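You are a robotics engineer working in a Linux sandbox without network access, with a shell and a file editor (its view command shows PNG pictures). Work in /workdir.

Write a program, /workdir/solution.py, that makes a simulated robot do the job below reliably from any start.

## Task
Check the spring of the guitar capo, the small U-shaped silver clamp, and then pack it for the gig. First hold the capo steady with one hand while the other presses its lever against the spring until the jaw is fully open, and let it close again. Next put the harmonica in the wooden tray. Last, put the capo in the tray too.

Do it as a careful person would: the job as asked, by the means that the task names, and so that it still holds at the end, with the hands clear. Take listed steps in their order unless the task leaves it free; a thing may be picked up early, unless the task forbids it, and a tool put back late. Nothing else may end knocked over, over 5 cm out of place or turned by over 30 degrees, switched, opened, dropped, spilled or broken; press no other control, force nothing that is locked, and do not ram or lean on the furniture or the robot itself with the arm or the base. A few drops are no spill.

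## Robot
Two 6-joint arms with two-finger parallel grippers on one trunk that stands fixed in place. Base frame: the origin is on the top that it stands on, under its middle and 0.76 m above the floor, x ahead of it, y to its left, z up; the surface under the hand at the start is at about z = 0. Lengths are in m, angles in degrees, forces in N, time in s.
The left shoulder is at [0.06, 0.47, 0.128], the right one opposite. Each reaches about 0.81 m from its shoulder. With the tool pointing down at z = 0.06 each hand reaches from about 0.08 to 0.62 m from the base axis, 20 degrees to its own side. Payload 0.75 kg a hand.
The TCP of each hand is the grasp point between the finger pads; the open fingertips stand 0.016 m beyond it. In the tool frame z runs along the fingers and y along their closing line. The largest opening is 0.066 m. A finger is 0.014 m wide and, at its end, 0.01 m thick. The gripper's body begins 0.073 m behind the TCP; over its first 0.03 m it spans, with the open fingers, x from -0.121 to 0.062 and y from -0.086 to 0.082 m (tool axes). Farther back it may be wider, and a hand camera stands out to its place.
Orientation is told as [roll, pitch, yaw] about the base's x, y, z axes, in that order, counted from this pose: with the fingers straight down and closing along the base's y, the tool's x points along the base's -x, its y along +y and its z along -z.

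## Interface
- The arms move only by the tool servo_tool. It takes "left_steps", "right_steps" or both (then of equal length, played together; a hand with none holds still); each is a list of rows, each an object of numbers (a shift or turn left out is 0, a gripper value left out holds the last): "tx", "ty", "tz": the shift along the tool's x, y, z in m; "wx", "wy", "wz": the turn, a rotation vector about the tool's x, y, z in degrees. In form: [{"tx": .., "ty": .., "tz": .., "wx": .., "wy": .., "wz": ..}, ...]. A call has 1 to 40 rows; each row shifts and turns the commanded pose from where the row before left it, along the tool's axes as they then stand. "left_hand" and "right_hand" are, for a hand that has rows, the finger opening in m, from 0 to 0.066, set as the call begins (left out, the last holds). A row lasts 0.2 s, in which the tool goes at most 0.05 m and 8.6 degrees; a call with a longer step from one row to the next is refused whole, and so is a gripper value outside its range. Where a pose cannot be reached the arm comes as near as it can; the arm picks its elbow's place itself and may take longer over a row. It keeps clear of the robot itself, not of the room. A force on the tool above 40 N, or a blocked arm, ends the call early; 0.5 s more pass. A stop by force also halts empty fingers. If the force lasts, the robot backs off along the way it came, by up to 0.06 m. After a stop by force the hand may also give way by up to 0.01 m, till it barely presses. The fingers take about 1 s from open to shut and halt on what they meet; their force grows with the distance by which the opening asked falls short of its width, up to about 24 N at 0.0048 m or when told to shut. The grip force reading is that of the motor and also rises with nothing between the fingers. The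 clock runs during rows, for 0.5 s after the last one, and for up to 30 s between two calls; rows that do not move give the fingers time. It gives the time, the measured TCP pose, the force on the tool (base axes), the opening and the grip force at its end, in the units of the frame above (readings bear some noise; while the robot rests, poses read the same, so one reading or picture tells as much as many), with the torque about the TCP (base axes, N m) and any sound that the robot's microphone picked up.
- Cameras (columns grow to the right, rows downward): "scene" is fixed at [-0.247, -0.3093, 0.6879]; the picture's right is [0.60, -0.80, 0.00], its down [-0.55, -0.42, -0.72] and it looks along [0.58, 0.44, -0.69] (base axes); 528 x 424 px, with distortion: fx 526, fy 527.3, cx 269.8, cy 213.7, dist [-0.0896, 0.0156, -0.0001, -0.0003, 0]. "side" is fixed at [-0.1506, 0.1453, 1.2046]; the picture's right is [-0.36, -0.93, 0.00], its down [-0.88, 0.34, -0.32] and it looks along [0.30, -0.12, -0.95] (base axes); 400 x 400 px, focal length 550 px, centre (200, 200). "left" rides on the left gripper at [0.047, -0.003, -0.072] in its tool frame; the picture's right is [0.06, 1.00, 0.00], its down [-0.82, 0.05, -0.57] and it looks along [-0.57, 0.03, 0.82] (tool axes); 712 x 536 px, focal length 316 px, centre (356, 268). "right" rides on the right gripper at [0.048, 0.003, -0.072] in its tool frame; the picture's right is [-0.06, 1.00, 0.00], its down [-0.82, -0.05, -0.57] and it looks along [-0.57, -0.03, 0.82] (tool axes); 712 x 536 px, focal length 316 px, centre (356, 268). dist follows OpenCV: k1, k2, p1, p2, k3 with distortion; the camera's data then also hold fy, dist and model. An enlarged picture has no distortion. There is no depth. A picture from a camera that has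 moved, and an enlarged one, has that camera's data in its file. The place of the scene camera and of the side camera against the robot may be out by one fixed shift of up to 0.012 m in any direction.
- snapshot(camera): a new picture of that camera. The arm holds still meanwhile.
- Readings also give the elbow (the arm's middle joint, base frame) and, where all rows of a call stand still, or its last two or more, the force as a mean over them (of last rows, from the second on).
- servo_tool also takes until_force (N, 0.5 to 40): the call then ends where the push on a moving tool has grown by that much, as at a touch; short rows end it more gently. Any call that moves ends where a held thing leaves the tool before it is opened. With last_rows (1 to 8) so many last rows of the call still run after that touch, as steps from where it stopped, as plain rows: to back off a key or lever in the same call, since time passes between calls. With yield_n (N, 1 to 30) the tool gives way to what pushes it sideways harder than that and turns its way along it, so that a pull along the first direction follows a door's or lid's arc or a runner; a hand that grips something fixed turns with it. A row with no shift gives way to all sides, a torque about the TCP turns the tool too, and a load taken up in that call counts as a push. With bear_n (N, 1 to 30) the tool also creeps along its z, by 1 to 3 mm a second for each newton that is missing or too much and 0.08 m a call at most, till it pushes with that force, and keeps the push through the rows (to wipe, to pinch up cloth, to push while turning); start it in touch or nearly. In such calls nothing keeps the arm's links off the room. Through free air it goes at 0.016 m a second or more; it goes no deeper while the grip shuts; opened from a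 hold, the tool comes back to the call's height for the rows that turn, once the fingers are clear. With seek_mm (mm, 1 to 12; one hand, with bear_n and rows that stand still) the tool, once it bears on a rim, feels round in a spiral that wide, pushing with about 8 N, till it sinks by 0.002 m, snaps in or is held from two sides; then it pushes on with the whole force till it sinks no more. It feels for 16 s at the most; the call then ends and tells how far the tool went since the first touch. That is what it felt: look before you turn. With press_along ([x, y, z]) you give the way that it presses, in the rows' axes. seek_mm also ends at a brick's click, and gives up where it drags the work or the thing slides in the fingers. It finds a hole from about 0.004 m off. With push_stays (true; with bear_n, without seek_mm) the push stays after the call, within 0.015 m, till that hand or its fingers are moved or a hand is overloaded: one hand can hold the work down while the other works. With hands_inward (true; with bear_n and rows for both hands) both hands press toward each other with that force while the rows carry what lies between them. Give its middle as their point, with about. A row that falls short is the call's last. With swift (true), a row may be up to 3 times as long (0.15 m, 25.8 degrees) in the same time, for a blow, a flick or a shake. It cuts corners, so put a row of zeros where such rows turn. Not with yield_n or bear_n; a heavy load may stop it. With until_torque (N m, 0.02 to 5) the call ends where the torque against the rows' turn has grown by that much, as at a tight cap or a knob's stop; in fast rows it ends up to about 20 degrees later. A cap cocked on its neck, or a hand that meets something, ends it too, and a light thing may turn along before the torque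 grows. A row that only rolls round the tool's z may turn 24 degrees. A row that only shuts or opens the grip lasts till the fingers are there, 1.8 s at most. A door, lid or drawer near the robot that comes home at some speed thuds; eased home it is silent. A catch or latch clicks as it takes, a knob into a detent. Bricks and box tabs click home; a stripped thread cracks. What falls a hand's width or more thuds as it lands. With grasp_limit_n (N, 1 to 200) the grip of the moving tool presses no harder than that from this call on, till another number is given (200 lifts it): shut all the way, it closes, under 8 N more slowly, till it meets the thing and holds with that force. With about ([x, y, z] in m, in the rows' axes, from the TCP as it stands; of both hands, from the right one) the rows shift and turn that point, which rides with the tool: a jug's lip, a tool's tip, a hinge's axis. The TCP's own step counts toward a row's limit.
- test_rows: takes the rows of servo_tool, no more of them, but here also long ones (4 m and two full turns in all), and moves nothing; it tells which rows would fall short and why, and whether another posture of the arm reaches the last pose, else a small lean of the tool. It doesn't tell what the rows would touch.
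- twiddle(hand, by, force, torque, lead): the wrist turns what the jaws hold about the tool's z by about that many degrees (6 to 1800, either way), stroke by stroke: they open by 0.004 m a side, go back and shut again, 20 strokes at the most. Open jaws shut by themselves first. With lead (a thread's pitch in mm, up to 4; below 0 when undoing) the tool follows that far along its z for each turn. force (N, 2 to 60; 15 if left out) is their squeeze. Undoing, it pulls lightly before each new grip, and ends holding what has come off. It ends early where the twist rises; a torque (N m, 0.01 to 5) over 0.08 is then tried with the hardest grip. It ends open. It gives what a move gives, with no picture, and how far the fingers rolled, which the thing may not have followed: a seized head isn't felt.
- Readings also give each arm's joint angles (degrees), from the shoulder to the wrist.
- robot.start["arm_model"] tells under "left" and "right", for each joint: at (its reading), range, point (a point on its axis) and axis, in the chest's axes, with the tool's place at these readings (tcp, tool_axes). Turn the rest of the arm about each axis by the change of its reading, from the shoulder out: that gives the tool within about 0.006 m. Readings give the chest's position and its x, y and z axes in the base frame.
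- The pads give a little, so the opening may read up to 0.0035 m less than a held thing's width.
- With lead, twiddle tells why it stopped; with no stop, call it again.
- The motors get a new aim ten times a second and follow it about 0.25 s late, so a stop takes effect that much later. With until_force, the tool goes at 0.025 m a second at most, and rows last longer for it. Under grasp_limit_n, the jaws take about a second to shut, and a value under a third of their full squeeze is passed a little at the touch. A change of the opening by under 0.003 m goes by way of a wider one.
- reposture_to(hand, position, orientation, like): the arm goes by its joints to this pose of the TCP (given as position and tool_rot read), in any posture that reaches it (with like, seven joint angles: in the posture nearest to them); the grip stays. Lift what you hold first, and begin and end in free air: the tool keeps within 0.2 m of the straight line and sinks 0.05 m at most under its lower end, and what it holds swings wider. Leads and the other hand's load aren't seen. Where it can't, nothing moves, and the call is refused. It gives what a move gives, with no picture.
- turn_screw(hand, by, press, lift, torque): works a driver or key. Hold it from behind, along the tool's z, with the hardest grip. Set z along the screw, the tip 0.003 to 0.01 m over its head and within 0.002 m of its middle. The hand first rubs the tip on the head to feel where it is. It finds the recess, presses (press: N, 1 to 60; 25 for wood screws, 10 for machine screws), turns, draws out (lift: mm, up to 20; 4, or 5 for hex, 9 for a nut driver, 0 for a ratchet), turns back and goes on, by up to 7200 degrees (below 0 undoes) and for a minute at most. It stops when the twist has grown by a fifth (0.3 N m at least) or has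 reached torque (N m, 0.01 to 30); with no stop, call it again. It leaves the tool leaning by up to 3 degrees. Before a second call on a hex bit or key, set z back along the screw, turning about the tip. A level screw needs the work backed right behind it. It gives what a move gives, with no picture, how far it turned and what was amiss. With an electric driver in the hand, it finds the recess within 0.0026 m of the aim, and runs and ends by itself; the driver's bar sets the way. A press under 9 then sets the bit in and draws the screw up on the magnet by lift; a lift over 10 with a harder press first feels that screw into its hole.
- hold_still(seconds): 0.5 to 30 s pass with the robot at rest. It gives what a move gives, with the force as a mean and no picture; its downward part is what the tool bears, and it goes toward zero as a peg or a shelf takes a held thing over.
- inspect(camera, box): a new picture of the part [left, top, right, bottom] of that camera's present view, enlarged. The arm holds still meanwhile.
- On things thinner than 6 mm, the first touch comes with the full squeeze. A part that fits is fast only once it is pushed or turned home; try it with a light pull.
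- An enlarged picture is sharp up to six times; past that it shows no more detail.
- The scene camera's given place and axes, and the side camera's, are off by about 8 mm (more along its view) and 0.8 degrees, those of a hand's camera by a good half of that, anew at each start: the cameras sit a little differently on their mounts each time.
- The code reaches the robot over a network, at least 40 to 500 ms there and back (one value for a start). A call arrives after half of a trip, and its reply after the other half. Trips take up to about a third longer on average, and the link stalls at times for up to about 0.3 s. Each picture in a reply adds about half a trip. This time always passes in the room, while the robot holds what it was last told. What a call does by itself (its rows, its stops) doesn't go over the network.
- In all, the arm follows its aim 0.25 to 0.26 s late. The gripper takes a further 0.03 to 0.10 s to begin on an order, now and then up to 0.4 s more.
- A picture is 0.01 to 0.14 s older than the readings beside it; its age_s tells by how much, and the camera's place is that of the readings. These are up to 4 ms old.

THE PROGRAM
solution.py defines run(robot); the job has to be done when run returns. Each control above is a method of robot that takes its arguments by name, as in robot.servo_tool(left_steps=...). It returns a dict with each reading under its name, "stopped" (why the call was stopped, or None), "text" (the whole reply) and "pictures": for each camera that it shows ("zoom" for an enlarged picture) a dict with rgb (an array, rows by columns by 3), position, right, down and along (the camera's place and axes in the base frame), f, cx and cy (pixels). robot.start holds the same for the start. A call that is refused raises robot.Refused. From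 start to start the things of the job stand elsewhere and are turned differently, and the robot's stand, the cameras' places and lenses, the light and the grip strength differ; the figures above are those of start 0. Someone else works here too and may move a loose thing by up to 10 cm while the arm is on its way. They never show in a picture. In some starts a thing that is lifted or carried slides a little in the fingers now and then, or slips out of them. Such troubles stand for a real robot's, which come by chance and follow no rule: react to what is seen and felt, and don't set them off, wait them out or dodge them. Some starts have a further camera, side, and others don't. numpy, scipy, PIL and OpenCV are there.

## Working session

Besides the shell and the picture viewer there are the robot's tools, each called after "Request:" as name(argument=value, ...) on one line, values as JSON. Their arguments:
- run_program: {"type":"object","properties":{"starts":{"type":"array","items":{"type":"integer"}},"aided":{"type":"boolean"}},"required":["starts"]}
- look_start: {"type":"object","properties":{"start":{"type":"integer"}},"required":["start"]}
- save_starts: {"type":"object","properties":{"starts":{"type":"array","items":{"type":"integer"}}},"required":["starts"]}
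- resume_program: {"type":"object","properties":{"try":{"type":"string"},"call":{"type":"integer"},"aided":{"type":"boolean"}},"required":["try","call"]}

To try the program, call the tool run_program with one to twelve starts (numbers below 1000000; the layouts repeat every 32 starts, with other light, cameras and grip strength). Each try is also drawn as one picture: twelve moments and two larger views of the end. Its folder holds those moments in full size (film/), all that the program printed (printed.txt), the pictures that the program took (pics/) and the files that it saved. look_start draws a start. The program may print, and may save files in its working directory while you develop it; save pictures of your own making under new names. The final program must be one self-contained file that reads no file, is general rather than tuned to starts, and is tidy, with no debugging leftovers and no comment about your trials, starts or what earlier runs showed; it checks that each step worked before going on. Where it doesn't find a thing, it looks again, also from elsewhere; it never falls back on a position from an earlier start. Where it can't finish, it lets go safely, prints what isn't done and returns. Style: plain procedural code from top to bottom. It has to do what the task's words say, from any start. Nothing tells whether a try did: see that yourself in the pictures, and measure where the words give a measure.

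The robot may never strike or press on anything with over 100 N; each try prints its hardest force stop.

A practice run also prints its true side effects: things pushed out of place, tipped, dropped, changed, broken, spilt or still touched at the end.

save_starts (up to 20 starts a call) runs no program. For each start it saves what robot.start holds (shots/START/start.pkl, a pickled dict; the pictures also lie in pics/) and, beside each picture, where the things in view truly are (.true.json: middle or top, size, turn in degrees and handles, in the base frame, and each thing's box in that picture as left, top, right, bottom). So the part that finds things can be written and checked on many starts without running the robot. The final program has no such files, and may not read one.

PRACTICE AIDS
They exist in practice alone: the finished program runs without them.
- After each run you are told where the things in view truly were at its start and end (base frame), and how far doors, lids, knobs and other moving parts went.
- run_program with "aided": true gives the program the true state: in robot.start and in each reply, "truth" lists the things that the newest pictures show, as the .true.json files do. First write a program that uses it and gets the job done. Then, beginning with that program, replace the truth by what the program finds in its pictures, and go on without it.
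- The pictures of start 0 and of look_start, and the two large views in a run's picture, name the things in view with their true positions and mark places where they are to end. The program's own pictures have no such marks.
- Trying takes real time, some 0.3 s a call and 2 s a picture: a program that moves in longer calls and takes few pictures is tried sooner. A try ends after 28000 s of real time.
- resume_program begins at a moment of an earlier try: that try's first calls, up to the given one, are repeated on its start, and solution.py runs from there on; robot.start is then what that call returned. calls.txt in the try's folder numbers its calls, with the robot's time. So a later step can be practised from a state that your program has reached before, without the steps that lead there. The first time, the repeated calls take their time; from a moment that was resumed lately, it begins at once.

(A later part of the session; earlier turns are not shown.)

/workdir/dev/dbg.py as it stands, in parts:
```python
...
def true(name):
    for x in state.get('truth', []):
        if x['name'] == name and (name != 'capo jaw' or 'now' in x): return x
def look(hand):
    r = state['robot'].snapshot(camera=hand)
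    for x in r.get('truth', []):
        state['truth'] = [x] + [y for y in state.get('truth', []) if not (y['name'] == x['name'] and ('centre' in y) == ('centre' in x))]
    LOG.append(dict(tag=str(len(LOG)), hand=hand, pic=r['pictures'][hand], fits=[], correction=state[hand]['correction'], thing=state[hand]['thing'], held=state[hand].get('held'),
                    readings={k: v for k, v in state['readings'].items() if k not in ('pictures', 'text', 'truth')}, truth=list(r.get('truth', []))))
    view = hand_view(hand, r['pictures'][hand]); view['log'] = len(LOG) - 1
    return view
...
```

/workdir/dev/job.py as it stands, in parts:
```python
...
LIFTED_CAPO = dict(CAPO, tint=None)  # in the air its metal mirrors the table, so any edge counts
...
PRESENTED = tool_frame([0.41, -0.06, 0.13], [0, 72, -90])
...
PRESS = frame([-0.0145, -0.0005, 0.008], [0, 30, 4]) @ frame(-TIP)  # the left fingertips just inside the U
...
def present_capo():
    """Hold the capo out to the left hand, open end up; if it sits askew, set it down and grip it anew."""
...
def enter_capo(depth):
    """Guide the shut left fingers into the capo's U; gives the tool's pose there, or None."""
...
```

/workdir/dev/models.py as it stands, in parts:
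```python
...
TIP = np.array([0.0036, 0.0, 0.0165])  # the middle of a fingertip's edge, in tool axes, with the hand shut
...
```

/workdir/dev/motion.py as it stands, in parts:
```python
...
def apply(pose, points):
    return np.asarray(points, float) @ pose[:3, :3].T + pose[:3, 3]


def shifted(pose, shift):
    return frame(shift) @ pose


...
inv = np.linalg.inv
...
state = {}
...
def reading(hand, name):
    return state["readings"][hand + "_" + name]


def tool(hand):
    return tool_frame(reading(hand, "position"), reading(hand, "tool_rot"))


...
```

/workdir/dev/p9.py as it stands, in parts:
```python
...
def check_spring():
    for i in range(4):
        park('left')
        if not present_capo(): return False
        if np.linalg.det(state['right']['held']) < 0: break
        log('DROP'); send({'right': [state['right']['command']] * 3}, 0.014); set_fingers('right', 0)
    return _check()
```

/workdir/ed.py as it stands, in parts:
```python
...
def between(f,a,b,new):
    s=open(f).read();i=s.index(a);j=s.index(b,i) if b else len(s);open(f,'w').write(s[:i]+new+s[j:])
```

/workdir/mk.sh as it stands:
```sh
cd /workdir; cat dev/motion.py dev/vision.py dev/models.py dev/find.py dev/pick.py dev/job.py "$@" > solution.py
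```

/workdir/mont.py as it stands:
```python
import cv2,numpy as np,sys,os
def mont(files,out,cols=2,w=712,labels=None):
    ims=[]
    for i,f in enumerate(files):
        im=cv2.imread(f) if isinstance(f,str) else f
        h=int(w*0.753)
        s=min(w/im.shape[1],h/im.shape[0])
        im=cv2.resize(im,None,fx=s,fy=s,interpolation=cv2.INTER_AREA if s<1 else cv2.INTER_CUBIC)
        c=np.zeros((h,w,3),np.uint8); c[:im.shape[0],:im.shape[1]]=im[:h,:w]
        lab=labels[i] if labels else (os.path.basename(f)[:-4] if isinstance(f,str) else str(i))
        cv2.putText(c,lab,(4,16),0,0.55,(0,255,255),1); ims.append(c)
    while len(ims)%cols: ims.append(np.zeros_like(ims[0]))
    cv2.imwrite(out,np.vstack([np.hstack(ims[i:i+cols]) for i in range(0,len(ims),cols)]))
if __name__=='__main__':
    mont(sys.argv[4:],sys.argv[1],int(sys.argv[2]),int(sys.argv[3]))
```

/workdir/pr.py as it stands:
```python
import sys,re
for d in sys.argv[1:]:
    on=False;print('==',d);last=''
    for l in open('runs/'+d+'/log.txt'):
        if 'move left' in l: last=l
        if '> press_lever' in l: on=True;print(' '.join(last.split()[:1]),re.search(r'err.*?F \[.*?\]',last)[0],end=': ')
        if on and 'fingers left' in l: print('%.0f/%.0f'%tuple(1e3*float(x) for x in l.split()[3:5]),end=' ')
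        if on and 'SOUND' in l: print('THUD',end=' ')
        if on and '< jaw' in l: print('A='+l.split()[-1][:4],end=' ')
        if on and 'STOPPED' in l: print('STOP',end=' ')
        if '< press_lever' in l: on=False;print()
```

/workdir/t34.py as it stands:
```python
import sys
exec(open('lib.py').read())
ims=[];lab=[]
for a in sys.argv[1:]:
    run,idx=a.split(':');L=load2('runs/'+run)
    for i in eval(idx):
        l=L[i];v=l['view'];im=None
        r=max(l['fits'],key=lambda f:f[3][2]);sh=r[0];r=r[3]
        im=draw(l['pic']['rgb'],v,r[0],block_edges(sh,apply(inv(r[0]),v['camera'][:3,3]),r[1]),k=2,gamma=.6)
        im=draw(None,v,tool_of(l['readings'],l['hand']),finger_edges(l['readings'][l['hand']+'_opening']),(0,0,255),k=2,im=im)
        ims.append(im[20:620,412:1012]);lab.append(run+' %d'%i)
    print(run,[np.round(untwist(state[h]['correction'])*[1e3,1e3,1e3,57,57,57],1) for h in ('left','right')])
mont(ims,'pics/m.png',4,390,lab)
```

```bash
cd /workdir && sed -n 112,225p runs/024_start10/log.txt | cut -c1-170; python pr.py 024_start10 024_start9 020_start3 020_start17
```

```text
 195.4    FIT 15 capo (425.1 -35.0 139.9 | 0.1 48.7 -90.6) M jaw -0.0 m 0.86 s 0.55 TRUE [0.417, -0.037, 0.135] -85.0 -0.0
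 195.4    FIT 15 capo (425.3 -31.6 141.1 | 7.6 78.5 -82.0) M jaw 0.0 m 0.96 s 0.55 TRUE [0.417, -0.037, 0.135] -85.0 -0.0
 195.4   < measure_held True held (15.1 14.4 20.1 | -179.4 -8.2 -179.6) M
 195.4  < present_capo True
 195.4  > check_spring
 195.4   > present_capo
 195.4    > pick_up right capo
 195.4    < pick_up True
 199.1    move right [410 -60 130] err [0.2 0.6 0.7] 0.2 F [14  6 -6] open 0.0091
 199.1    > measure_held right
 199.1     FIT 16 capo (423.8 -34.6 135.6 | -0.3 64.5 -89.1) M jaw -0.0 m 0.98 s 0.55 TRUE [0.416, -0.038, 0.13] -87.0 -0.0
 199.1     FIT 16 capo (424.5 -34.7 135.0 | 2.2 59.0 -90.2) M jaw 0.0 m 0.98 s 0.56 TRUE [0.416, -0.038, 0.13] -87.0 -0.0
 199.1     FIT 16 capo (424.4 -31.8 135.6 | 4.1 72.7 -87.0) M jaw -0.0 m 0.97 s 0.57 TRUE [0.416, -0.038, 0.13] -87.0 -0.0
 199.1     FIT 16 capo (423.9 -36.1 134.9 | -0.7 47.9 -91.5) M jaw -0.0 m 0.85 s 0.55 TRUE [0.416, -0.038, 0.13] -87.0 -0.0
 199.1     FIT 16 capo (424.1 -32.3 136.5 | 6.7 81.1 -83.5) M jaw 0.0 m 0.90 s 0.55 TRUE [0.416, -0.038, 0.13] -87.0 -0.0
 199.1    < measure_held True held (15.0 14.1 20.0 | -178.7 -7.6 -179.8) M
 199.1   < present_capo True
 199.1   > enter_capo 0
 206.4    move left [360 170 200] err [ 2.6  3.6 -2.9] 0.9 F [-10  11  -7] open 0.0661
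 212.9    move left [426  40 162] err [-0.7 -2.2 -0.1] 0.6 F [15 -7 -6] open 0.0661
 212.9    FIT 17 capo (408.9 -34.4 122.6 | -1.8 64.3 -90.1) M jaw -0.0 m 0.97 s 1.00 TRUE [0.415, -0.038, 0.132] -87.0 -0.0
 221.0    fingers left 0.0000 0.0 23.9
 222.9    move left [410  14 146] err [ 1.1 -0.5 -0.1] 0.2 F [3 0 4] open 0.0
 222.9    FIT 18 capo (408.4 -38.0 124.1 | -2.6 64.8 -90.7) M jaw 0.0 m 0.96 s 0.91 TRUE [0.415, -0.038, 0.133] -87.0 -0.0
 227.2    move left [410  -7 147] err [-1.2  0.6 -0.1] 0.3 F [-10  10   4] open 0.0
 227.2    FIT 19 capo (408.3 -37.2 125.4 | -3.2 64.8 -91.2) M jaw -0.0 m 0.97 s 0.74 TRUE [0.415, -0.038, 0.133] -87.0 -0.0
 227.2    > measure_held right
 227.2     FIT 20 capo (422.1 -34.9 138.8 | 1.3 64.1 -87.7) M jaw -0.0 m 0.97 s 0.54 TRUE [0.415, -0.038, 0.133] -87.0 -0.0
 227.2     FIT 20 capo (422.6 -34.7 138.3 | 2.5 58.9 -89.6) M jaw -0.0 m 0.98 s 0.56 TRUE [0.415, -0.038, 0.133] -87.0 -0.0
 227.2     FIT 20 capo (421.8 -35.0 139.2 | 0.6 66.8 -87.3) M jaw -0.0 m 0.95 s 0.54 TRUE [0.415, -0.038, 0.133] -87.0 -0.0
 227.2     FIT 20 capo (422.0 -36.6 138.4 | -0.9 46.6 -91.2) M jaw -0.0 m 0.85 s 0.55 TRUE [0.415, -0.038, 0.133] -87.0 -0.0
 227.2     FIT 20 capo (422.1 -33.3 139.7 | 5.4 79.0 -83.6) M jaw -0.0 m 0.89 s 0.55 TRUE [0.415, -0.038, 0.133] -87.0 -0.0
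 227.2    < measure_held True held (15.2 14.4 19.8 | -178.9 -8.0 -179.4) M
 231.9    move left [410 -22 147] err [6.3 4.1 0.2] 0.7 F [-6 14  5] open 0.0
 233.7    move left [410 -22 147] err [ 5.6  3.1 -0.8] 1.0 F [7 3 3] open 0.0
 233.7   < enter_capo (409.7 -22.0 146.8 | -133.3 83.2 136.4) M
 233.7   > press_lever (409.7 -22.0 146.8 | -133.3 83.2 136.4) M
 235.6    fingers left 0.0080 0.004 0.0
 237.4    fingers left 0.0140 0.0099 0.1
 239.2    fingers left 0.0200 0.0157 0.1
 241.1    fingers left 0.0233 0.0187 0.2
 242.9    fingers left 0.0266 0.0224 0.0
 244.8    fingers left 0.0299 0.0249 0.1
 247.0    fingers left 0.0332 0.0324 0.0
 247.0    SOUND heard: thud
 247.0   < press_lever None
 249.9   move left [421  -8 168] err [ -5.1  -4.1 -12.1] 1.0 F [ 17 -13 -10] open 0.0325
 252.0   move left [416  38 161] err [-5.1 -3.6  9.8] 1.3 F [ 12 -10  -5] open 0.0332
 252.0   > jaw_angle
 252.0    FIT 21 capo (418.8 -35.1 140.6 | 1.7 64.3 -87.0) M jaw 1.0 m 0.97 s 0.53 TRUE [0.411, -0.04, 0.136] -84.0 -0.0
 252.0   < jaw_angle 0.9656
 260.0   move left [360 170 200] err [-1.7  1.1  1.2] 0.6 F [ 9 -8  0] open 0.0332
 260.0   > present_capo
 260.0    > pick_up right capo
 260.0    < pick_up True
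 261.7    move right [410 -60 130] err [-2.5  0.2  0.5] 0.3 F [-8 -5  3] open 0.0091
 261.7    > measure_held right
 261.7     FIT 22 capo (422.3 -37.6 136.2 | 0.0 66.2 -89.4) M jaw 0.0 m 0.98 s 0.53 TRUE [0.414, -0.041, 0.131] -87.0 -0.0
 261.7     FIT 22 capo (423.1 -37.0 135.7 | 3.4 61.7 -88.4) M jaw -0.0 m 0.95 s 0.54 TRUE [0.414, -0.041, 0.131] -87.0 -0.0
 261.7     FIT 22 capo (422.7 -34.6 136.0 | 4.2 75.5 -86.1) M jaw -0.0 m 0.98 s 0.54 TRUE [0.414, -0.041, 0.131] -87.0 -0.0
 261.7     FIT 22 capo (422.4 -38.8 135.6 | -0.6 45.8 -92.9) M jaw -0.0 m 0.86 s 0.55 TRUE [0.414, -0.041, 0.131] -87.0 -0.0
 261.7     FIT 22 capo (422.6 -34.6 137.1 | 8.9 82.4 -81.5) M jaw -0.0 m 0.91 s 0.55 TRUE [0.414, -0.041, 0.131] -87.0 -0.0
 261.7    < measure_held True held (14.1 15.0 17.9 | -179.3 -5.7 -179.6) M
 261.7   < present_capo True
 261.7   > enter_capo 0.0020
 265.2    fingers left 0.0660 0.066 0.0
 265.2    move left [360 170 200] err [-1.1  0.  -0.6] 0.1 F [-12  10  -7] open 0.066
 271.4    move left [425  37 164] err [ 0.5  0.2 -2.5] 0.6 F [14 -8 -6] open 0.066
 271.4    FIT 23 capo (411.1 -38.1 122.3 | -2.8 67.3 -91.4) M jaw 0.0 m 0.97 s 1.00 TRUE [0.416, -0.041, 0.131] -87.0 -0.0
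 279.8    fingers left 0.0000 0.0 24.5
 281.7    move left [413   9 149] err [-0.5  0.3  1.8] 0.4 F [-11   9   3] open 0.0
 281.7    FIT 24 capo (411.3 -38.5 122.2 | -4.8 67.7 -93.4) M jaw 0.0 m 0.97 s 0.91 TRUE [0.417, -0.041, 0.13] -87.0 -0.0
 286.0    move left [413  -9 146] err [ 0.1 -0.9 -0.1] 0.4 F [-10   9   2] open 0.0
 286.0    FIT 25 capo (411.3 -38.6 122.6 | -5.4 67.7 -94.2) M jaw -0.0 m 0.98 s 0.74 TRUE [0.417, -0.041, 0.13] -87.0 -0.0
 286.0    > measure_held right
 286.0     FIT 26 capo (424.9 -37.8 135.9 | -0.9 66.3 -89.7) M jaw -0.0 m 0.94 s 0.54 TRUE [0.417, -0.041, 0.13] -87.0 -0.0
 286.0     FIT 26 capo (425.5 -37.7 135.4 | 2.6 61.5 -90.0) M jaw -0.0 m 0.94 s 0.54 TRUE [0.417, -0.041, 0.13] -87.0 -0.0
 286.0     FIT 26 capo (424.6 -38.2 136.2 | 0.3 68.9 -87.8) M jaw -0.0 m 0.94 s 0.54 TRUE [0.417, -0.041, 0.13] -87.0 -0.0
 286.0     FIT 26 capo (425.4 -38.8 134.3 | 1.1 46.7 -91.1) M jaw -0.0 m 0.84 s 0.54 TRUE [0.417, -0.041, 0.13] -87.0 -0.0
 286.0     FIT 26 capo (424.8 -38.2 129.5 | 4.7 82.3 -84.4) M jaw -0.0 m 0.87 s 0.49 TRUE [0.417, -0.041, 0.13] -87.0 -0.0
 286.0    < measure_held True held (14.5 14.8 18.2 | -178.6 -5.7 -179.8) M
 290.8    move left [413 -27 144] err [7.1 4.8 0.6] 0.6 F [-11  17   4] open 0.0
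 292.7    move left [413 -27 144] err [ 7.1  3.6 -0.5] 0.9 F [10  2 -1] open 0.0
 292.7   < enter_capo (413.2 -26.7 144.5 | -143.2 80.4 125.7) M
 292.7   > press_lever (413.2 -26.7 144.5 | -143.2 80.4 125.7) M
 294.5    fingers left 0.0080 0.0043 0.1
 296.4    fingers left 0.0140 0.0103 0.0
 298.2    fingers left 0.0200 0.0155 0.1
 300.0    fingers left 0.0233 0.0191 0.1
 301.8    fingers left 0.0266 0.0219 0.1
 303.7    fingers left 0.0299 0.0245 0.1
 306.1    fingers left 0.0332 0.0328 0.1
 306.1    SOUND heard: thud
 306.1   < press_lever None
 309.0   move left [424 -13 169] err [ -5.8  -3.6 -17.4] 1.7 F [ 17 -14 -12] open 0.0327
 311.0   move left [420  33 160] err [-9.1 -5.7 12.2] 1.7 F [ 12 -10  -6] open 0.0333
 311.0   > jaw_angle
 311.0    FIT 27 capo (422.0 -38.0 135.1 | -2.8 68.0 -91.1) M jaw 2.3 m 0.95 s 0.53 TRUE [0.415, -0.044, 0.13] -85.0 -0.0
 311.0   < jaw_angle 2.3125
 318.7   move left [360 170 200] err [1.7 2.4 3.9] 0.6 F [ 11 -11   4] open 0.0333
 318.7   > present_capo
 318.7    > pick_up right capo
 318.7    < pick_up True
 320.4    move right [410 -60 130] err [ 2.  -0.7 -0.5] 0.5 F [ 1  0 -8] open 0.0091
 320.4    > measure_held right
 320.4     FIT 28 capo (426.5 -41.0 137.0 | -1.2 71.2 -91.3) M jaw -0.0 m 0.90 s 0.54 TRUE [0.419, -0.045, 0.131] -87.0 -0.0
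 320.4     FIT 28 capo (426.3 -43.1 136.1 | -1.5 61.8 -92.4) M jaw 0.0 m 0.84 s 0.50 TRUE [0.419, -0.045, 0.131] -87.0 -0.0
 320.4     FIT 28 capo (426.5 -39.2 137.2 | 2.3 80.4 -88.3) M jaw -0.0 m 0.95 s 0.53 TRUE [0.419, -0.045, 0.131] -87.0 -0.0
 320.4     FIT 28 capo (427.2 -40.5 134.8 | -0.8 43.5 -94.3) M jaw 0.0 m 0.82 s 0.55 TRUE [0.419, -0.045, 0.131] -87.0 -0.0
 320.4     FIT 28 capo (426.3 -39.5 137.6 | 1.5 82.1 -88.2) M jaw -0.0 m 0.95 s 0.53 TRUE [0.419, -0.045, 0.131] -87.0 -0.0
 320.4    < measure_held True held (11.1 14.3 20.1 | 179.6 8.6 -179.3) M
 320.4   < present_capo True
 320.4   > enter_capo 0
 324.0    fingers left 0.0660 0.0654 0.0
== 024_start10
233.7 err [ 5.6  3.1 -0.8] 1.0 F [7 3 3]: 8/4 14/10 20/16 23/19 27/22 30/25 33/32 THUD 
292.7 err [ 7.1  3.6 -0.5] 0.9 F [10  2 -1]: 8/4 14/10 20/16 23/19 27/22 30/24 33/33 THUD 
353.8 err [6.5 3.1 0.6] 0.9 F [2 9 4]: 8/4 14/10 20/16 23/19 27/22 30/25 THUD 33/28 36/36 
424.5 err [7.2 4.9 1.2] 0.9 F [-3 13  6]: 8/4 14/10 20/16 23/19 27/22 30/24 THUD 33/32 
489.0 err [6.2 2.6 1.9] 0.7 F [-10  19   4]: 8/5 14/10 20/16 23/19 27/22 30/24 THUD 33/26 A=19.1 36/26 A=None 40/39 43/42 46/46 
571.4 err [5.7 1.9 1.1] 0.7 F [2 5 7]: 8/4 14/10 20/16 23/19 27/22 30/25 THUD 33/32 36/36 
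== 024_start9
180.4 err [0.6 0.5 0.6] 0.4 F [-12  10   4]: 8/4 14/10 20/15 23/18 27/20 30/21 A=25.6 21/18 16/11 10/6 5/3 0/0 
== 020_start3
98.0 err [0.4 0.  0. ] 0.4 F [-11  12   3]: 8/3 14/8 20/14 23/16 27/19 THUD 30/19 A=27.3 19/13 15/9 10/5 5/1 0/1 
== 020_start17
104.9 err [ 1.7  1.1 -0.4] 0.2 F [-8 11  2]: 8/5 14/10 20/15 23/18 THUD 27/20 A=25.1 20/18 15/10 10/7 5/2 0/0 
```

```bash
cd /workdir && python t34.py "024_start10:[17,18,19,20]" "024_start9:[12,13,14,15]"; grep -n "FIT" runs/024_start9/log.txt | awk '{print $3,$4}' | uniq | tr '\n' ';' | cut -c1-600; grep -n -A22 "> enter_capo" runs/024_start9/log.txt | cut -c1-150 | head -30
```

```text
024_start10 [array([ 1.6, -3.9, -3. , -0.4, -0. ,  0.1]), array([-6.1,  1.6, -0.4, -0.4, -0.3, -0.2])]
024_start9 [array([-1.6,  1.7,  1.2, -0.3,  0.1, -0.1]), array([ 1.9,  1.9, 10.5, -0.4,  0. ,  0.2])]
FIT 0;FIT 1;FIT 2;FIT 3;FIT 4;FIT 5;FIT 6;FIT 7;FIT 8;FIT 9;FIT 10;FIT 11;FIT 12;FIT 13;FIT 14;FIT 15;FIT 16;FIT 17;FIT 18;FIT 19;FIT 20;FIT 21;FIT 22;FIT 23;FIT 24;FIT 25;FIT 26;FIT 27;FIT 28;FIT 29;FIT 30;FIT 31;FIT 32;FIT 33;
116: 143.4   > enter_capo 0
117- 150.6    move left [360 170 200] err [ 1.  -0.4 -2.7] 0.8 F [-10  12  -8] open 0.0661
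118- 157.0    move left [425  42 155] err [-1.3  0.8 -3. ] 0.5 F [15 -7 -7] open 0.0661
119- 158.4    move left [425  42 155] err [-0.9 -0.5 -0.5] 0.3 F [-1  2 -8] open 0.0661
120- 158.4    FIT 14 capo (404.2 -35.7 127.0 | 6.8 57.0 -82.9) M jaw -0.0 m 0.97 s 0.94 TRUE [0.414, -0.037, 0.132] -83.0 -0.0
121- 167.3    fingers left 0.0000 0.0001 26.3
122- 168.9    move left [404  15 145] err [ 1.3 -1.4  4.1] 0.3 F [3 0 4] open 0.0001
123- 170.4    move left [404  15 145] err [ 1.1 -0.   0.1] 0.3 F [ 2 -2  5] open 0.0001
124- 170.4    FIT 15 capo (405.2 -38.0 127.5 | 8.0 57.6 -83.4) M jaw 0.0 m 0.98 s 0.90 TRUE [0.414, -0.037, 0.131] -83.0 -0.0
125- 174.7    move left [406  -4 146] err [-0.2  1.6 -1. ] 0.6 F [-11   9   3] open 0.0001
126- 176.2    move left [406  -4 146] err [-1.1  0.1 -0.9] 0.5 F [-10   9   2] open 0.0001
127- 176.2    FIT 16 capo (405.7 -38.0 126.9 | 8.8 57.4 -82.7) M jaw -0.0 m 0.97 s 0.76 TRUE [0.414, -0.036, 0.131] -83.0 -0.0
128- 176.2    > measure_held right
129- 176.2     FIT 17 capo (423.3 -33.8 135.4 | 1.9 58.1 -87.9) M jaw -0.0 m 0.98 s 0.56 TRUE [0.414, -0.036, 0.131] -83.0 -0.0
130- 176.2     FIT 17 capo (423.4 -33.8 135.6 | 2.8 55.5 -87.8) M jaw 0.0 m 0.98 s 0.56 TRUE [0.414, -0.036, 0.131] -83.0 -0.0
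131- 176.2     FIT 17 capo (423.2 -33.6 135.4 | 1.5 60.2 -87.8) M jaw 0.0 m 0.98 s 0.55 TRUE [0.414, -0.036, 0.131] -83.0 -0.0
132- 176.2     FIT 17 capo (423.0 -34.8 136.8 | 0.7 41.6 -89.5) M jaw 0.0 m 0.93 s 0.54 TRUE [0.414, -0.036, 0.131] -83.0 -0.0
133- 176.2     FIT 17 capo (423.3 -31.9 136.7 | 5.5 75.3 -84.0) M jaw -0.0 m 0.86 s 0.52 TRUE [0.414, -0.036, 0.131] -83.0 -0.0
134- 176.2    < measure_held True held (16.0 14.0 19.1 | -179.9 -14.0 -179.3) M
135- 180.4    move left [405 -20 146] err [0.6 0.5 0.6] 0.4 F [-12  10   4] open 0.0001
136- 180.4   < enter_capo (405.4 -20.4 146.3 | 31.2 87.4 -61.1) M
137- 180.4   > press_lever (405.4 -20.4 146.3 | 31.2 87.4 -61.1) M
138- 182.0    fingers left 0.0080 0.0043 0.1
```

View /workdir/pics/m.png

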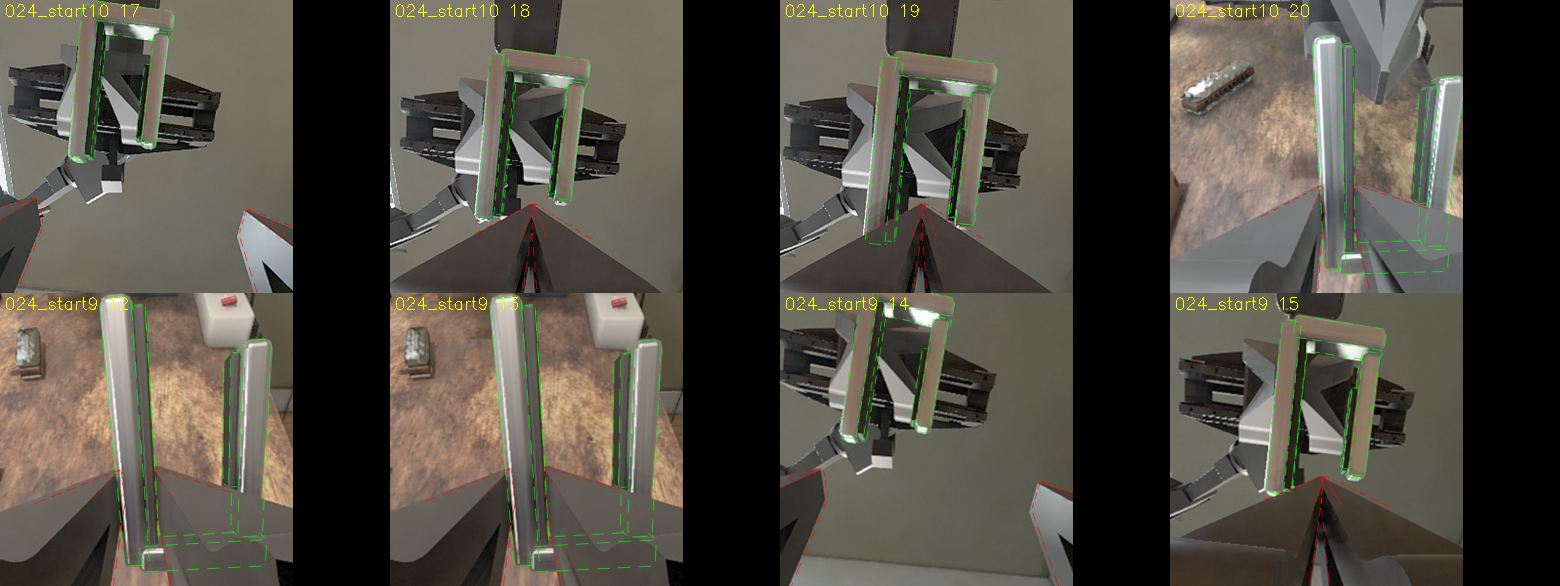

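```bash
cd /workdir && cat dev/p9.py lib.py ed.py && cat > dev/p11.py <<'EOF'

_press = press_lever
_send2 = send
def watch(inside, tag):
    capo = inside @ inv(PRESS)
    view = look('left')
    j = true('capo jaw'); t = true('guitar capo')
    c, a, m, s = _best_fit(view, LIFTED_CAPO, [shifted(capo, [x, y, 0]) for x in (-.005, 0, .005) for y in (-.004, .004)], [0.004] * 3 + [0.03] * 3 + [0.02], (0.25, 0.12, 0.06), (np.radians(j['now']) if j else 0,))
    LOG[-1]['fits'].append((LIFTED_CAPO, [], [], (c, a, m, s)))
    rel = inv(c) @ tool('left')
    v2 = look('right')
    r = _best_fit(v2, LIFTED_CAPO, [tool('right') @ state['right']['held']], [0.002] * 3 + [0.04, 0.06, 0.04, 0.06], (0.25, 0.12, 0.06), np.radians(np.arange(0, 26, 5)))
    LOG[-1]['fits'].append((LIFTED_CAPO, [], [], r))
    j = true('capo jaw'); t = true('guitar capo')
    log('WATCH', view['log'], tag, 'open %.1f' % (1e3 * reading('left', 'opening')), 'tip', np.round(apply(rel, TIP) * 1e3, 1), 'm %.2f' % m, 'L', np.round((tool('left')[:3, 3] - inside[:3, 3]) * 1e3, 1),
        'R', np.round((tool('right')[:3, 3] - PRESENTED[:3, 3]) * 1e3, 1), 'jaw %.1f' % np.degrees(r[1]), 'true', j and j['now'], t and t['centre'])
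def press_lever(inside):
    global send
    log('PRE R', np.round((tool('right')[:3, 3] - PRESENTED[:3, 3]) * 1e3, 1))
    watch(inside, 'in')
    def send(paths, opening=None, top=[0]):
        ok = _send2(paths, opening)
        if opening > top[0]: top[0] = opening; watch(inside, '%.0f' % (opening * 1e3))
        return ok
    try: return _press(inside)
    finally: send = _send2
def check_spring_once():
    present_capo(); inside = enter_capo(0)
    if inside is not None: press_lever(inside)
EOF
```

```text
_check = check_spring
def check_spring():
    for i in range(4):
        park('left')
        if not present_capo(): return False
        if np.linalg.det(state['right']['held']) < 0: break
        log('DROP'); send({'right': [state['right']['command']] * 3}, 0.014); set_fingers('right', 0)
    return _check()
import pickle,glob,os,time
for _f in ('motion','vision','models','find','pick','job'):
    if os.path.exists(f'/workdir/dev/{_f}.py'): exec(open(f'/workdir/dev/{_f}.py').read())
np.set_printoptions(precision=4,suppress=True,linewidth=200)
from mont import mont
def draw(rgb,view,pose,pieces,col=(0,255,0),k=1,im=None,gamma=0.7):
    if im is None: im=cv2.resize((255*(rgb[...,::-1]/255.)**gamma).astype(np.uint8),None,fx=k,fy=k,interpolation=cv2.INTER_CUBIC)
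    a=(project(view,apply(pose,pieces[:,:3]-0.6*pieces[:,3:6]))+.5)*k-.5;b=(project(view,apply(pose,pieces[:,:3]+0.6*pieces[:,3:6]))+.5)*k-.5
    for p,q in zip(a,b): cv2.line(im,tuple(np.int32(np.clip(p,-1e4,1e4)*16).tolist()),tuple(np.int32(np.clip(q,-1e4,1e4)*16).tolist()),col,1,cv2.LINE_AA,4)
    return im
def crop(im,c,r):
    im=cv2.copyMakeBorder(im,r,r,r,r,0);u=int(np.clip(c[0],0,im.shape[1]-2*r));v=int(np.clip(c[1],0,im.shape[0]-2*r));return im[v:v+2*r,u:u+2*r]
def tool_of(r,h): return tool_frame(r[h+'_position'],r[h+'_tool_rot'])
def load(run):
    L=pickle.load(open(run+'/log.pkl','rb'));state.update(left={},right={})
    for l in L:
        if 'correction' not in state[l['hand']]: state['readings']=l['readings'];calibrate(l['hand'],l['pic'])
    for l in L: state['readings']=l['readings'];l['view']=hand_view(l['hand'],l['pic'])
    return L
def tr(l,name):
    for x in l['truth']:
        if x['name']==name and 'centre' in x: return frame(x['centre'][:2]+[0],[0,0,x['yaw']])
NAMES={'capo':'guitar capo','harmonica':'harmonica','tray':'wooden tray'}
def show(l,shape,pose,angle=0,r=110,k=2,col=(0,255,0)):
    v=l['view'];p=block_edges(shape,apply(inv(pose),v['camera'][:3,3]),angle)
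    im=draw(l['pic']['rgb'],v,pose,p,col,k);return crop(im,project(v,pose[:3,3])*k,r*k)
def load2(run):
    L=pickle.load(open(run+'/log.pkl','rb'));state.update(left={},right={})
    for l in L:
        if l['pic']['rgb'].ndim<3: l['pic']['rgb']=cv2.imdecode(l['pic']['rgb'],1)
    for l in L: state['readings']=l['readings'];state[l['hand']]['correction']=l['correction'];l['view']=hand_view(l['hand'],l['pic'])
    return L
def drawfit(l,k=1,gamma=.6,best=None):
    v=l['view'];im=cv2.resize((255*(l['pic']['rgb'][...,::-1]/255.)**gamma).astype(np.uint8),None,fx=k,fy=k,interpolation=cv2.INTER_CUBIC)
    if l['fits']:
      for sh,_,_,r in l['fits']:
        im=draw(None,v,r[0],block_edges(sh,apply(inv(r[0]),v['camera'][:3,3]),r[1]),k=k,im=im)
    return im
def sub(f,*pairs):
    s=open(f).read()
    for a,b in pairs:
        assert s.count(a)==1,(f,a,s.count(a))
        s=s.replace(a,b)
    open(f,'w').write(s)
def between(f,a,b,new):
    s=open(f).read();i=s.index(a);j=s.index(b,i) if b else len(s);open(f,'w').write(s[:i]+new+s[j:])
```

```bash
cd /workdir && python - <<'EOF'
exec(open('ed.py').read())
between('dev/p11.py','def check_spring_once',None,'''def check_spring():
    present_capo(); inside = enter_capo(0)
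    if inside is not None: press_lever(inside)
    return False
def let_go(): pass
''')
EOF
sh mk.sh dev/dbg.py dev/p11.py dev/p9.py
```

```text
(no output)
```

Request:
run_program(starts=[10], aided=true)

```text
start 10: the program ran to its end; ended at 177 s after 40 calls; force stops 0; side effects: capo on the floor; capo was dropped, not set down; picture: runs/026_start10/film.png
truly, at the start (base frame, m): guitar capo middle [0.393, -0.214, 0.006], turned -124.0 degrees; capo jaw middle [0.381, -0.206, 0.006], turned to -0.0 degrees (shut 0.0, open 25.0); harmonica middle [0.278, 0.258, 0.011], turned 58.0 degrees; wooden tray top [0.17, 0.03, 0.006], turned 0.0 degrees; aa battery middle [0.3, 0.0, 0.007], turned 0.0 degrees; drive tone knob middle [0.166, -0.182, 0.043], turned to 135.0 degrees (shut 0.0, open 270.0); patch lead middle [0.258, -0.225, 0.011]; drive gain knob middle [0.166, -0.148, 0.043], turned to 135.0 degrees (shut 0.0, open 270.0); patch lead plug middle [0.199, -0.181, 0.018], turned -90.0 degrees; echo time knob middle [0.166, -0.268, 0.043], turned to 135.0 degrees (shut 0.0, open 270.0); patch lead plug middle [0.199, -0.269, 0.018], turned -90.0 degrees; echo mix knob middle [0.166, -0.302, 0.043], turned to 135.0 degrees (shut 0.0, open 270.0); power strip switch middle [0.502, 0.365, 0.04], turned to 12.0 degrees (shut -12.0, open 12.0); drive pedal middle [0.13, -0.165, 0.018], turned -90.0 degrees; drive pedal footswitch middle [0.094, -0.165, 0.046], slid to -0.0 (shut 0.0, open 0.002); wooden tray middle [0.17, 0.03, 0.023], turned 0.0 degrees
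truly, at the end (base frame, m): guitar capo middle [0.739, 0.319, -0.754], turned -55.0 degrees; capo jaw middle [0.75, 0.327, -0.754], turned to -0.0 degrees (shut 0.0, open 25.0); harmonica middle [0.278, 0.258, 0.011], turned 58.0 degrees; wooden tray top [0.17, 0.03, 0.006], turned 0.0 degrees; aa battery middle [0.3, 0.0, 0.007], turned 0.0 degrees; power strip switch middle [0.502, 0.365, 0.04], turned to 12.0 degrees (shut -12.0, open 12.0); wooden tray middle [0.17, 0.03, 0.023], turned 0.0 degrees; pick tin middle [0.27, 0.52, 0.012], turned 0.0 degrees; guitar pick middle [0.285, 0.521, 0.005], turned -180.0 degrees; guitar pick middle [0.255, 0.519, 0.005], turned 0.0 degrees; guitar string box middle [0.391, 0.568, 0.012], turned -81.0 degrees; bass string box middle [0.395, 0.568, 0.004], turned -90.0 degrees; drive gain knob middle [0.166, -0.148, 0.043], turned to 135.0 degrees (shut 0.0, open 270.0); patch lead plug middle [0.199, -0.181, 0.018], turned -90.0 degrees; drive tone knob middle [0.166, -0.182, 0.043], turned to 135.0 degrees (shut 0.0, open 270.0); drive pedal middle [0.13, -0.165, 0.018], turned -90.0 degrees
truly, parts that move: capo jaw turns from 0 (shut) to 25 (open) degrees: -0 at the start, -0 to -0 on the way, -0 at the end; drive tone knob turns from 0 (shut) to 270 (open) degrees: 135 at the start, 135 to 135 on the way, 135 at the end; drive gain knob turns from 0 (shut) to 270 (open) degrees: 135 at the start, 135 to 135 on the way, 135 at the end; echo time knob turns from 0 (shut) to 270 (open) degrees: 135 at the start, 135 to 135 on the way, 135 at the end; echo mix knob turns from 0 (shut) to 270 (open) degrees: 135 at the start, 135 to 135 on the way, 135 at the end; power strip switch turns from -12 (shut) to 12 (open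) degrees: 12 at the start, 12 to 12 on the way, 12 at the end; drive pedal footswitch slides from 0 (shut) to 2 (open) mm: -0 at the start, -0 to -0 on the way, -0 at the end; echo pedal footswitch slides from 0 (shut) to 2 (open) mm: -0 at the start, -0 to -0 on the way, -0 at the end
Not done: check the capo's spring; put the harmonica in the tray; put the capo in the tray
```

```bash
cd /workdir && sh mk.sh dev/dbg.py dev/p11.py
```

```text
(no output)
```

Request:
run_program(starts=[10,2,8,14], aided=true)

```text
start 10: the program ran to its end; ended at 161 s after 59 calls; force stops 0; side effects: capo is still touched; capo jaw is still touched; picture: runs/027_start10/film.png
truly, at the start (base frame, m): guitar capo middle [0.393, -0.214, 0.006], turned -124.0 degrees; capo jaw middle [0.381, -0.206, 0.006], turned to -0.0 degrees (shut 0.0, open 25.0); harmonica middle [0.278, 0.258, 0.011], turned 58.0 degrees; wooden tray top [0.17, 0.03, 0.006], turned 0.0 degrees; aa battery middle [0.3, 0.0, 0.007], turned 0.0 degrees; drive tone knob middle [0.166, -0.182, 0.043], turned to 135.0 degrees (shut 0.0, open 270.0); patch lead middle [0.258, -0.225, 0.011]; drive gain knob middle [0.166, -0.148, 0.043], turned to 135.0 degrees (shut 0.0, open 270.0); patch lead plug middle [0.199, -0.181, 0.018], turned -90.0 degrees; echo time knob middle [0.166, -0.268, 0.043], turned to 135.0 degrees (shut 0.0, open 270.0); patch lead plug middle [0.199, -0.269, 0.018], turned -90.0 degrees; echo mix knob middle [0.166, -0.302, 0.043], turned to 135.0 degrees (shut 0.0, open 270.0); power strip switch middle [0.502, 0.365, 0.04], turned to 12.0 degrees (shut -12.0, open 12.0); drive pedal middle [0.13, -0.165, 0.018], turned -90.0 degrees; drive pedal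 footswitch middle [0.094, -0.165, 0.046], slid to -0.0 (shut 0.0, open 0.002); wooden tray middle [0.17, 0.03, 0.023], turned 0.0 degrees
truly, at the end (base frame, m): guitar capo middle [0.391, -0.053, 0.11], turned -83.0 degrees; capo jaw middle [0.377, -0.053, 0.11], turned to -0.0 degrees (shut 0.0, open 25.0); harmonica middle [0.278, 0.258, 0.011], turned 58.0 degrees; wooden tray top [0.17, 0.03, 0.006], turned 0.0 degrees; aa battery middle [0.3, 0.0, 0.007], turned 0.0 degrees; patch lead middle [0.258, -0.225, 0.011]; patch lead plug middle [0.199, -0.181, 0.018], turned -90.0 degrees; wooden tray middle [0.17, 0.03, 0.023], turned 0.0 degrees; drive gain knob middle [0.166, -0.148, 0.043], turned to 135.0 degrees (shut 0.0, open 270.0); drive tone knob middle [0.166, -0.182, 0.043], turned to 135.0 degrees (shut 0.0, open 270.0); patch lead plug middle [0.199, -0.269, 0.018], turned -90.0 degrees; drive pedal middle [0.13, -0.165, 0.018], turned -90.0 degrees; echo time knob middle [0.166, -0.268, 0.043], turned to 135.0 degrees (shut 0.0, open 270.0); drive pedal footswitch middle [0.094, -0.165, 0.046], slid to -0.0 (shut 0.0, open 0.002); echo mix knob middle [0.166, -0.302, 0.043], turned to 135.0 degrees (shut 0.0, open 270.0); echo pedal middle [0.13, -0.285, 0.018], turned -90.0 degrees
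truly, parts that move: capo jaw turns from 0 (shut) to 25 (open) degrees: -0 at the start, -0 to 25 on the way, -0 at the end; drive tone knob turns from 0 (shut) to 270 (open) degrees: 135 at the start, 135 to 135 on the way, 135 at the end; drive gain knob turns from 0 (shut) to 270 (open) degrees: 135 at the start, 135 to 135 on the way, 135 at the end; echo time knob turns from 0 (shut) to 270 (open) degrees: 135 at the start, 135 to 135 on the way, 135 at the end; echo mix knob turns from 0 (shut) to 270 (open) degrees: 135 at the start, 135 to 135 on the way, 135 at the end; power strip switch turns from -12 (shut) to 12 (open) degrees: 12 at the start, 12 to 12 on the way, 12 at the end; drive pedal footswitch slides from 0 (shut) to 2 (open) mm: -0 at the start, -0 to -0 on the way, -0 at the end; echo pedal footswitch slides from 0 (shut) to 2 (open) mm: -0 at the start, -0 to -0 on the way, -0 at the end
Not done: check the capo's spring; put the harmonica in the tray; put the capo in the tray

start 2: the program ran to its end; ended at 157 s after 62 calls; force stops 0; side effects: capo is still touched; capo jaw is still touched; picture: runs/027_start2/film.png
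truly, at the start (base frame, m): guitar capo middle [0.446, -0.025, 0.006], turned 103.0 degrees; capo jaw middle [0.46, -0.022, 0.006], turned to -0.0 degrees (shut 0.0, open 25.0); harmonica middle [0.159, 0.352, 0.011], turned -70.0 degrees; wooden tray top [0.22, 0.08, 0.006], turned 0.0 degrees; drive gain knob middle [0.216, -0.098, 0.043], turned to 135.0 degrees (shut 0.0, open 270.0); aa battery middle [0.35, 0.05, 0.007], turned 0.0 degrees; drive tone knob middle [0.216, -0.132, 0.043], turned to 135.0 degrees (shut 0.0, open 270.0); wooden tray middle [0.22, 0.08, 0.023], turned 0.0 degrees; patch lead plug middle [0.249, -0.131, 0.018], turned -90.0 degrees; drive pedal footswitch middle [0.144, -0.115, 0.046], slid to -0.0 (shut 0.0, open 0.002); drive pedal middle [0.18, -0.115, 0.018], turned -90.0 degrees; patch lead middle [0.308, -0.175, 0.011]; echo time knob middle [0.216, -0.218, 0.043], turned to 135.0 degrees (shut 0.0, open 270.0); patch lead plug middle [0.249, -0.219, 0.018], turned -90.0 degrees; echo mix knob middle [0.216, -0.252, 0.043], turned to 135.0 degrees (shut 0.0, open 270.0); echo pedal footswitch middle [0.144, -0.235, 0.046], slid to -0.0 (shut 0.0, open 0.002)
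truly, at the end (base frame, m): guitar capo middle [0.4, -0.053, 0.153], turned -99.0 degrees; capo jaw middle [0.384, -0.052, 0.154], turned to 3.0 degrees (shut 0.0, open 25.0); harmonica middle [0.159, 0.352, 0.011], turned -70.0 degrees; wooden tray top [0.22, 0.08, 0.006], turned 0.0 degrees; aa battery middle [0.35, 0.05, 0.007], turned 0.0 degrees; patch lead middle [0.308, -0.175, 0.011]; patch lead plug middle [0.249, -0.131, 0.018], turned -90.0 degrees; drive gain knob middle [0.216, -0.098, 0.043], turned to 135.0 degrees (shut 0.0, open 270.0); drive tone knob middle [0.216, -0.132, 0.043], turned to 135.0 degrees (shut 0.0, open 270.0); patch lead plug middle [0.249, -0.219, 0.018], turned -90.0 degrees; wooden tray middle [0.22, 0.08, 0.023], turned 0.0 degrees; echo time knob middle [0.216, -0.218, 0.043], turned to 135.0 degrees (shut 0.0, open 270.0); drive pedal middle [0.18, -0.115, 0.018], turned -90.0 degrees; echo mix knob middle [0.216, -0.252, 0.043], turned to 135.0 degrees (shut 0.0, open 270.0); drive pedal footswitch middle [0.144, -0.115, 0.046], slid to -0.0 (shut 0.0, open 0.002); echo pedal middle [0.18, -0.235, 0.018], turned -90.0 degrees
truly, parts that move: capo jaw turns from 0 (shut) to 25 (open) degrees: -0 at the start, -0 to 25 on the way, 3 at the end; drive gain knob turns from 0 (shut) to 270 (open) degrees: 135 at the start, 135 to 135 on the way, 135 at the end; drive tone knob turns from 0 (shut) to 270 (open) degrees: 135 at the start, 135 to 135 on the way, 135 at the end; drive pedal footswitch slides from 0 (shut) to 2 (open) mm: -0 at the start, -0 to -0 on the way, -0 at the end; echo time knob turns from 0 (shut) to 270 (open) degrees: 135 at the start, 135 to 135 on the way, 135 at the end; echo mix knob turns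 from 0 (shut) to 270 (open) degrees: 135 at the start, 135 to 135 on the way, 135 at the end; echo pedal footswitch slides from 0 (shut) to 2 (open) mm: -0 at the start, -0 to -0 on the way, -0 at the end
Not done: check the capo's spring; put the harmonica in the tray; put the capo in the tray

start 8: the program ran to its end; ended at 142 s after 60 calls; force stops 1, the hardest at 40 N; side effects: capo is still touched; capo jaw is still touched; picture: runs/027_start8/film.png
truly, at the start (base frame, m): guitar capo middle [0.388, -0.003, 0.006], turned -19.0 degrees; capo jaw middle [0.383, -0.016, 0.006], turned to -0.0 degrees (shut 0.0, open 25.0); harmonica middle [0.19, 0.235, 0.011], turned 30.0 degrees; wooden tray top [0.17, 0.03, 0.006], turned 0.0 degrees; drive gain knob middle [0.166, -0.148, 0.043], turned to 135.0 degrees (shut 0.0, open 270.0); aa battery middle [0.3, 0.0, 0.007], turned 0.0 degrees; drive tone knob middle [0.166, -0.182, 0.043], turned to 135.0 degrees (shut 0.0, open 270.0); patch lead plug middle [0.199, -0.181, 0.018], turned -90.0 degrees; wooden tray middle [0.17, 0.03, 0.023], turned 0.0 degrees; patch lead middle [0.258, -0.225, 0.011]; drive pedal middle [0.13, -0.165, 0.018], turned -90.0 degrees; drive pedal footswitch middle [0.094, -0.165, 0.046], slid to -0.0 (shut 0.0, open 0.002); power strip switch middle [0.502, 0.365, 0.04], turned to 12.0 degrees (shut -12.0, open 12.0); echo time knob middle [0.166, -0.268, 0.043], turned to 135.0 degrees (shut 0.0, open 270.0); patch lead plug middle [0.199, -0.269, 0.018], turned -90.0 degrees; echo mix knob middle [0.166, -0.302, 0.043], turned to 135.0 degrees (shut 0.0, open 270.0)
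truly, at the end (base frame, m): guitar capo middle [0.395, -0.049, 0.148], turned -80.0 degrees; capo jaw middle [0.381, -0.048, 0.147], turned to -0.0 degrees (shut 0.0, open 25.0); harmonica middle [0.19, 0.235, 0.011], turned 30.0 degrees; wooden tray top [0.17, 0.03, 0.006], turned 0.0 degrees; aa battery middle [0.3, 0.0, 0.007], turned 0.0 degrees; patch lead middle [0.258, -0.225, 0.011]; patch lead plug middle [0.199, -0.181, 0.018], turned -90.0 degrees; drive gain knob middle [0.166, -0.148, 0.043], turned to 135.0 degrees (shut 0.0, open 270.0); wooden tray middle [0.17, 0.03, 0.023], turned 0.0 degrees; drive tone knob middle [0.166, -0.182, 0.043], turned to 135.0 degrees (shut 0.0, open 270.0); patch lead plug middle [0.199, -0.269, 0.018], turned -90.0 degrees; drive pedal middle [0.13, -0.165, 0.018], turned -90.0 degrees; echo time knob middle [0.166, -0.268, 0.043], turned to 135.0 degrees (shut 0.0, open 270.0); drive pedal footswitch middle [0.094, -0.165, 0.046], slid to -0.0 (shut 0.0, open 0.002); echo mix knob middle [0.166, -0.302, 0.043], turned to 135.0 degrees (shut 0.0, open 270.0); echo pedal middle [0.13, -0.285, 0.018], turned -90.0 degrees
truly, parts that move: capo jaw turns from 0 (shut) to 25 (open) degrees: -0 at the start, -0 to 25 on the way, -0 at the end; drive gain knob turns from 0 (shut) to 270 (open) degrees: 135 at the start, 135 to 135 on the way, 135 at the end; drive tone knob turns from 0 (shut) to 270 (open) degrees: 135 at the start, 135 to 135 on the way, 135 at the end; drive pedal footswitch slides from 0 (shut) to 2 (open) mm: -0 at the start, -0 to -0 on the way, -0 at the end; power strip switch turns from -12 (shut) to 12 (open) degrees: 12 at the start, 12 to 12 on the way, 12 at the end; echo time knob turns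 from 0 (shut) to 270 (open) degrees: 135 at the start, 135 to 135 on the way, 135 at the end; echo mix knob turns from 0 (shut) to 270 (open) degrees: 135 at the start, 135 to 135 on the way, 135 at the end
Not done: check the capo's spring; put the harmonica in the tray; put the capo in the tray

start 14: the program ran to its end; ended at 159 s after 60 calls; force stops 0; side effects: capo is still touched; capo jaw is still touched; picture: runs/027_start14/film.png
truly, at the start (base frame, m): guitar capo middle [0.284, -0.05, 0.006], turned -115.0 degrees; capo jaw middle [0.272, -0.043, 0.006], turned to -0.0 degrees (shut 0.0, open 25.0); harmonica middle [0.099, 0.277, 0.011], turned 134.0 degrees; wooden tray top [0.17, 0.08, 0.006], turned 0.0 degrees; drive gain knob middle [0.166, -0.098, 0.043], turned to 135.0 degrees (shut 0.0, open 270.0); aa battery middle [0.3, 0.05, 0.007], turned 0.0 degrees; drive tone knob middle [0.166, -0.132, 0.043], turned to 135.0 degrees (shut 0.0, open 270.0); patch lead plug middle [0.199, -0.131, 0.018], turned -90.0 degrees; patch lead middle [0.258, -0.175, 0.011]; wooden tray middle [0.17, 0.08, 0.023], turned 0.0 degrees; drive pedal middle [0.13, -0.115, 0.018], turned -90.0 degrees; drive pedal footswitch middle [0.094, -0.115, 0.046], slid to -0.0 (shut 0.0, open 0.002); echo time knob middle [0.166, -0.218, 0.043], turned to 135.0 degrees (shut 0.0, open 270.0); patch lead plug middle [0.199, -0.219, 0.018], turned -90.0 degrees; echo mix knob middle [0.166, -0.252, 0.043], turned to 135.0 degrees (shut 0.0, open 270.0); echo pedal middle [0.13, -0.235, 0.018], turned -90.0 degrees
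truly, at the end (base frame, m): guitar capo middle [0.389, -0.046, 0.137], turned -96.0 degrees; capo jaw middle [0.375, -0.046, 0.138], turned to -0.0 degrees (shut 0.0, open 25.0); harmonica middle [0.099, 0.277, 0.011], turned 134.0 degrees; wooden tray top [0.17, 0.08, 0.006], turned 0.0 degrees; aa battery middle [0.3, 0.05, 0.007], turned 0.0 degrees; patch lead middle [0.258, -0.175, 0.011]; patch lead plug middle [0.199, -0.131, 0.018], turned -90.0 degrees; drive gain knob middle [0.166, -0.098, 0.043], turned to 135.0 degrees (shut 0.0, open 270.0); drive tone knob middle [0.166, -0.132, 0.043], turned to 135.0 degrees (shut 0.0, open 270.0); patch lead plug middle [0.199, -0.219, 0.018], turned -90.0 degrees; wooden tray middle [0.17, 0.08, 0.023], turned 0.0 degrees; echo time knob middle [0.166, -0.218, 0.043], turned to 135.0 degrees (shut 0.0, open 270.0); drive pedal middle [0.13, -0.115, 0.018], turned -90.0 degrees; echo mix knob middle [0.166, -0.252, 0.043], turned to 135.0 degrees (shut 0.0, open 270.0); drive pedal footswitch middle [0.094, -0.115, 0.046], slid to -0.0 (shut 0.0, open 0.002); echo pedal middle [0.13, -0.235, 0.018], turned -90.0 degrees
truly, parts that move: capo jaw turns from 0 (shut) to 25 (open) degrees: -0 at the start, -0 to 25 on the way, -0 at the end; drive gain knob turns from 0 (shut) to 270 (open) degrees: 135 at the start, 135 to 135 on the way, 135 at the end; drive tone knob turns from 0 (shut) to 270 (open) degrees: 135 at the start, 135 to 135 on the way, 135 at the end; drive pedal footswitch slides from 0 (shut) to 2 (open) mm: -0 at the start, -0 to -0 on the way, -0 at the end; echo time knob turns from 0 (shut) to 270 (open) degrees: 135 at the start, 135 to 135 on the way, 135 at the end; echo mix knob turns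 from 0 (shut) to 270 (open) degrees: 135 at the start, 135 to 135 on the way, 135 at the end; power strip switch turns from -12 (shut) to 12 (open) degrees: 12 at the start, 12 to 12 on the way, 12 at the end
Not done: check the capo's spring; put the harmonica in the tray; put the capo in the tray
```

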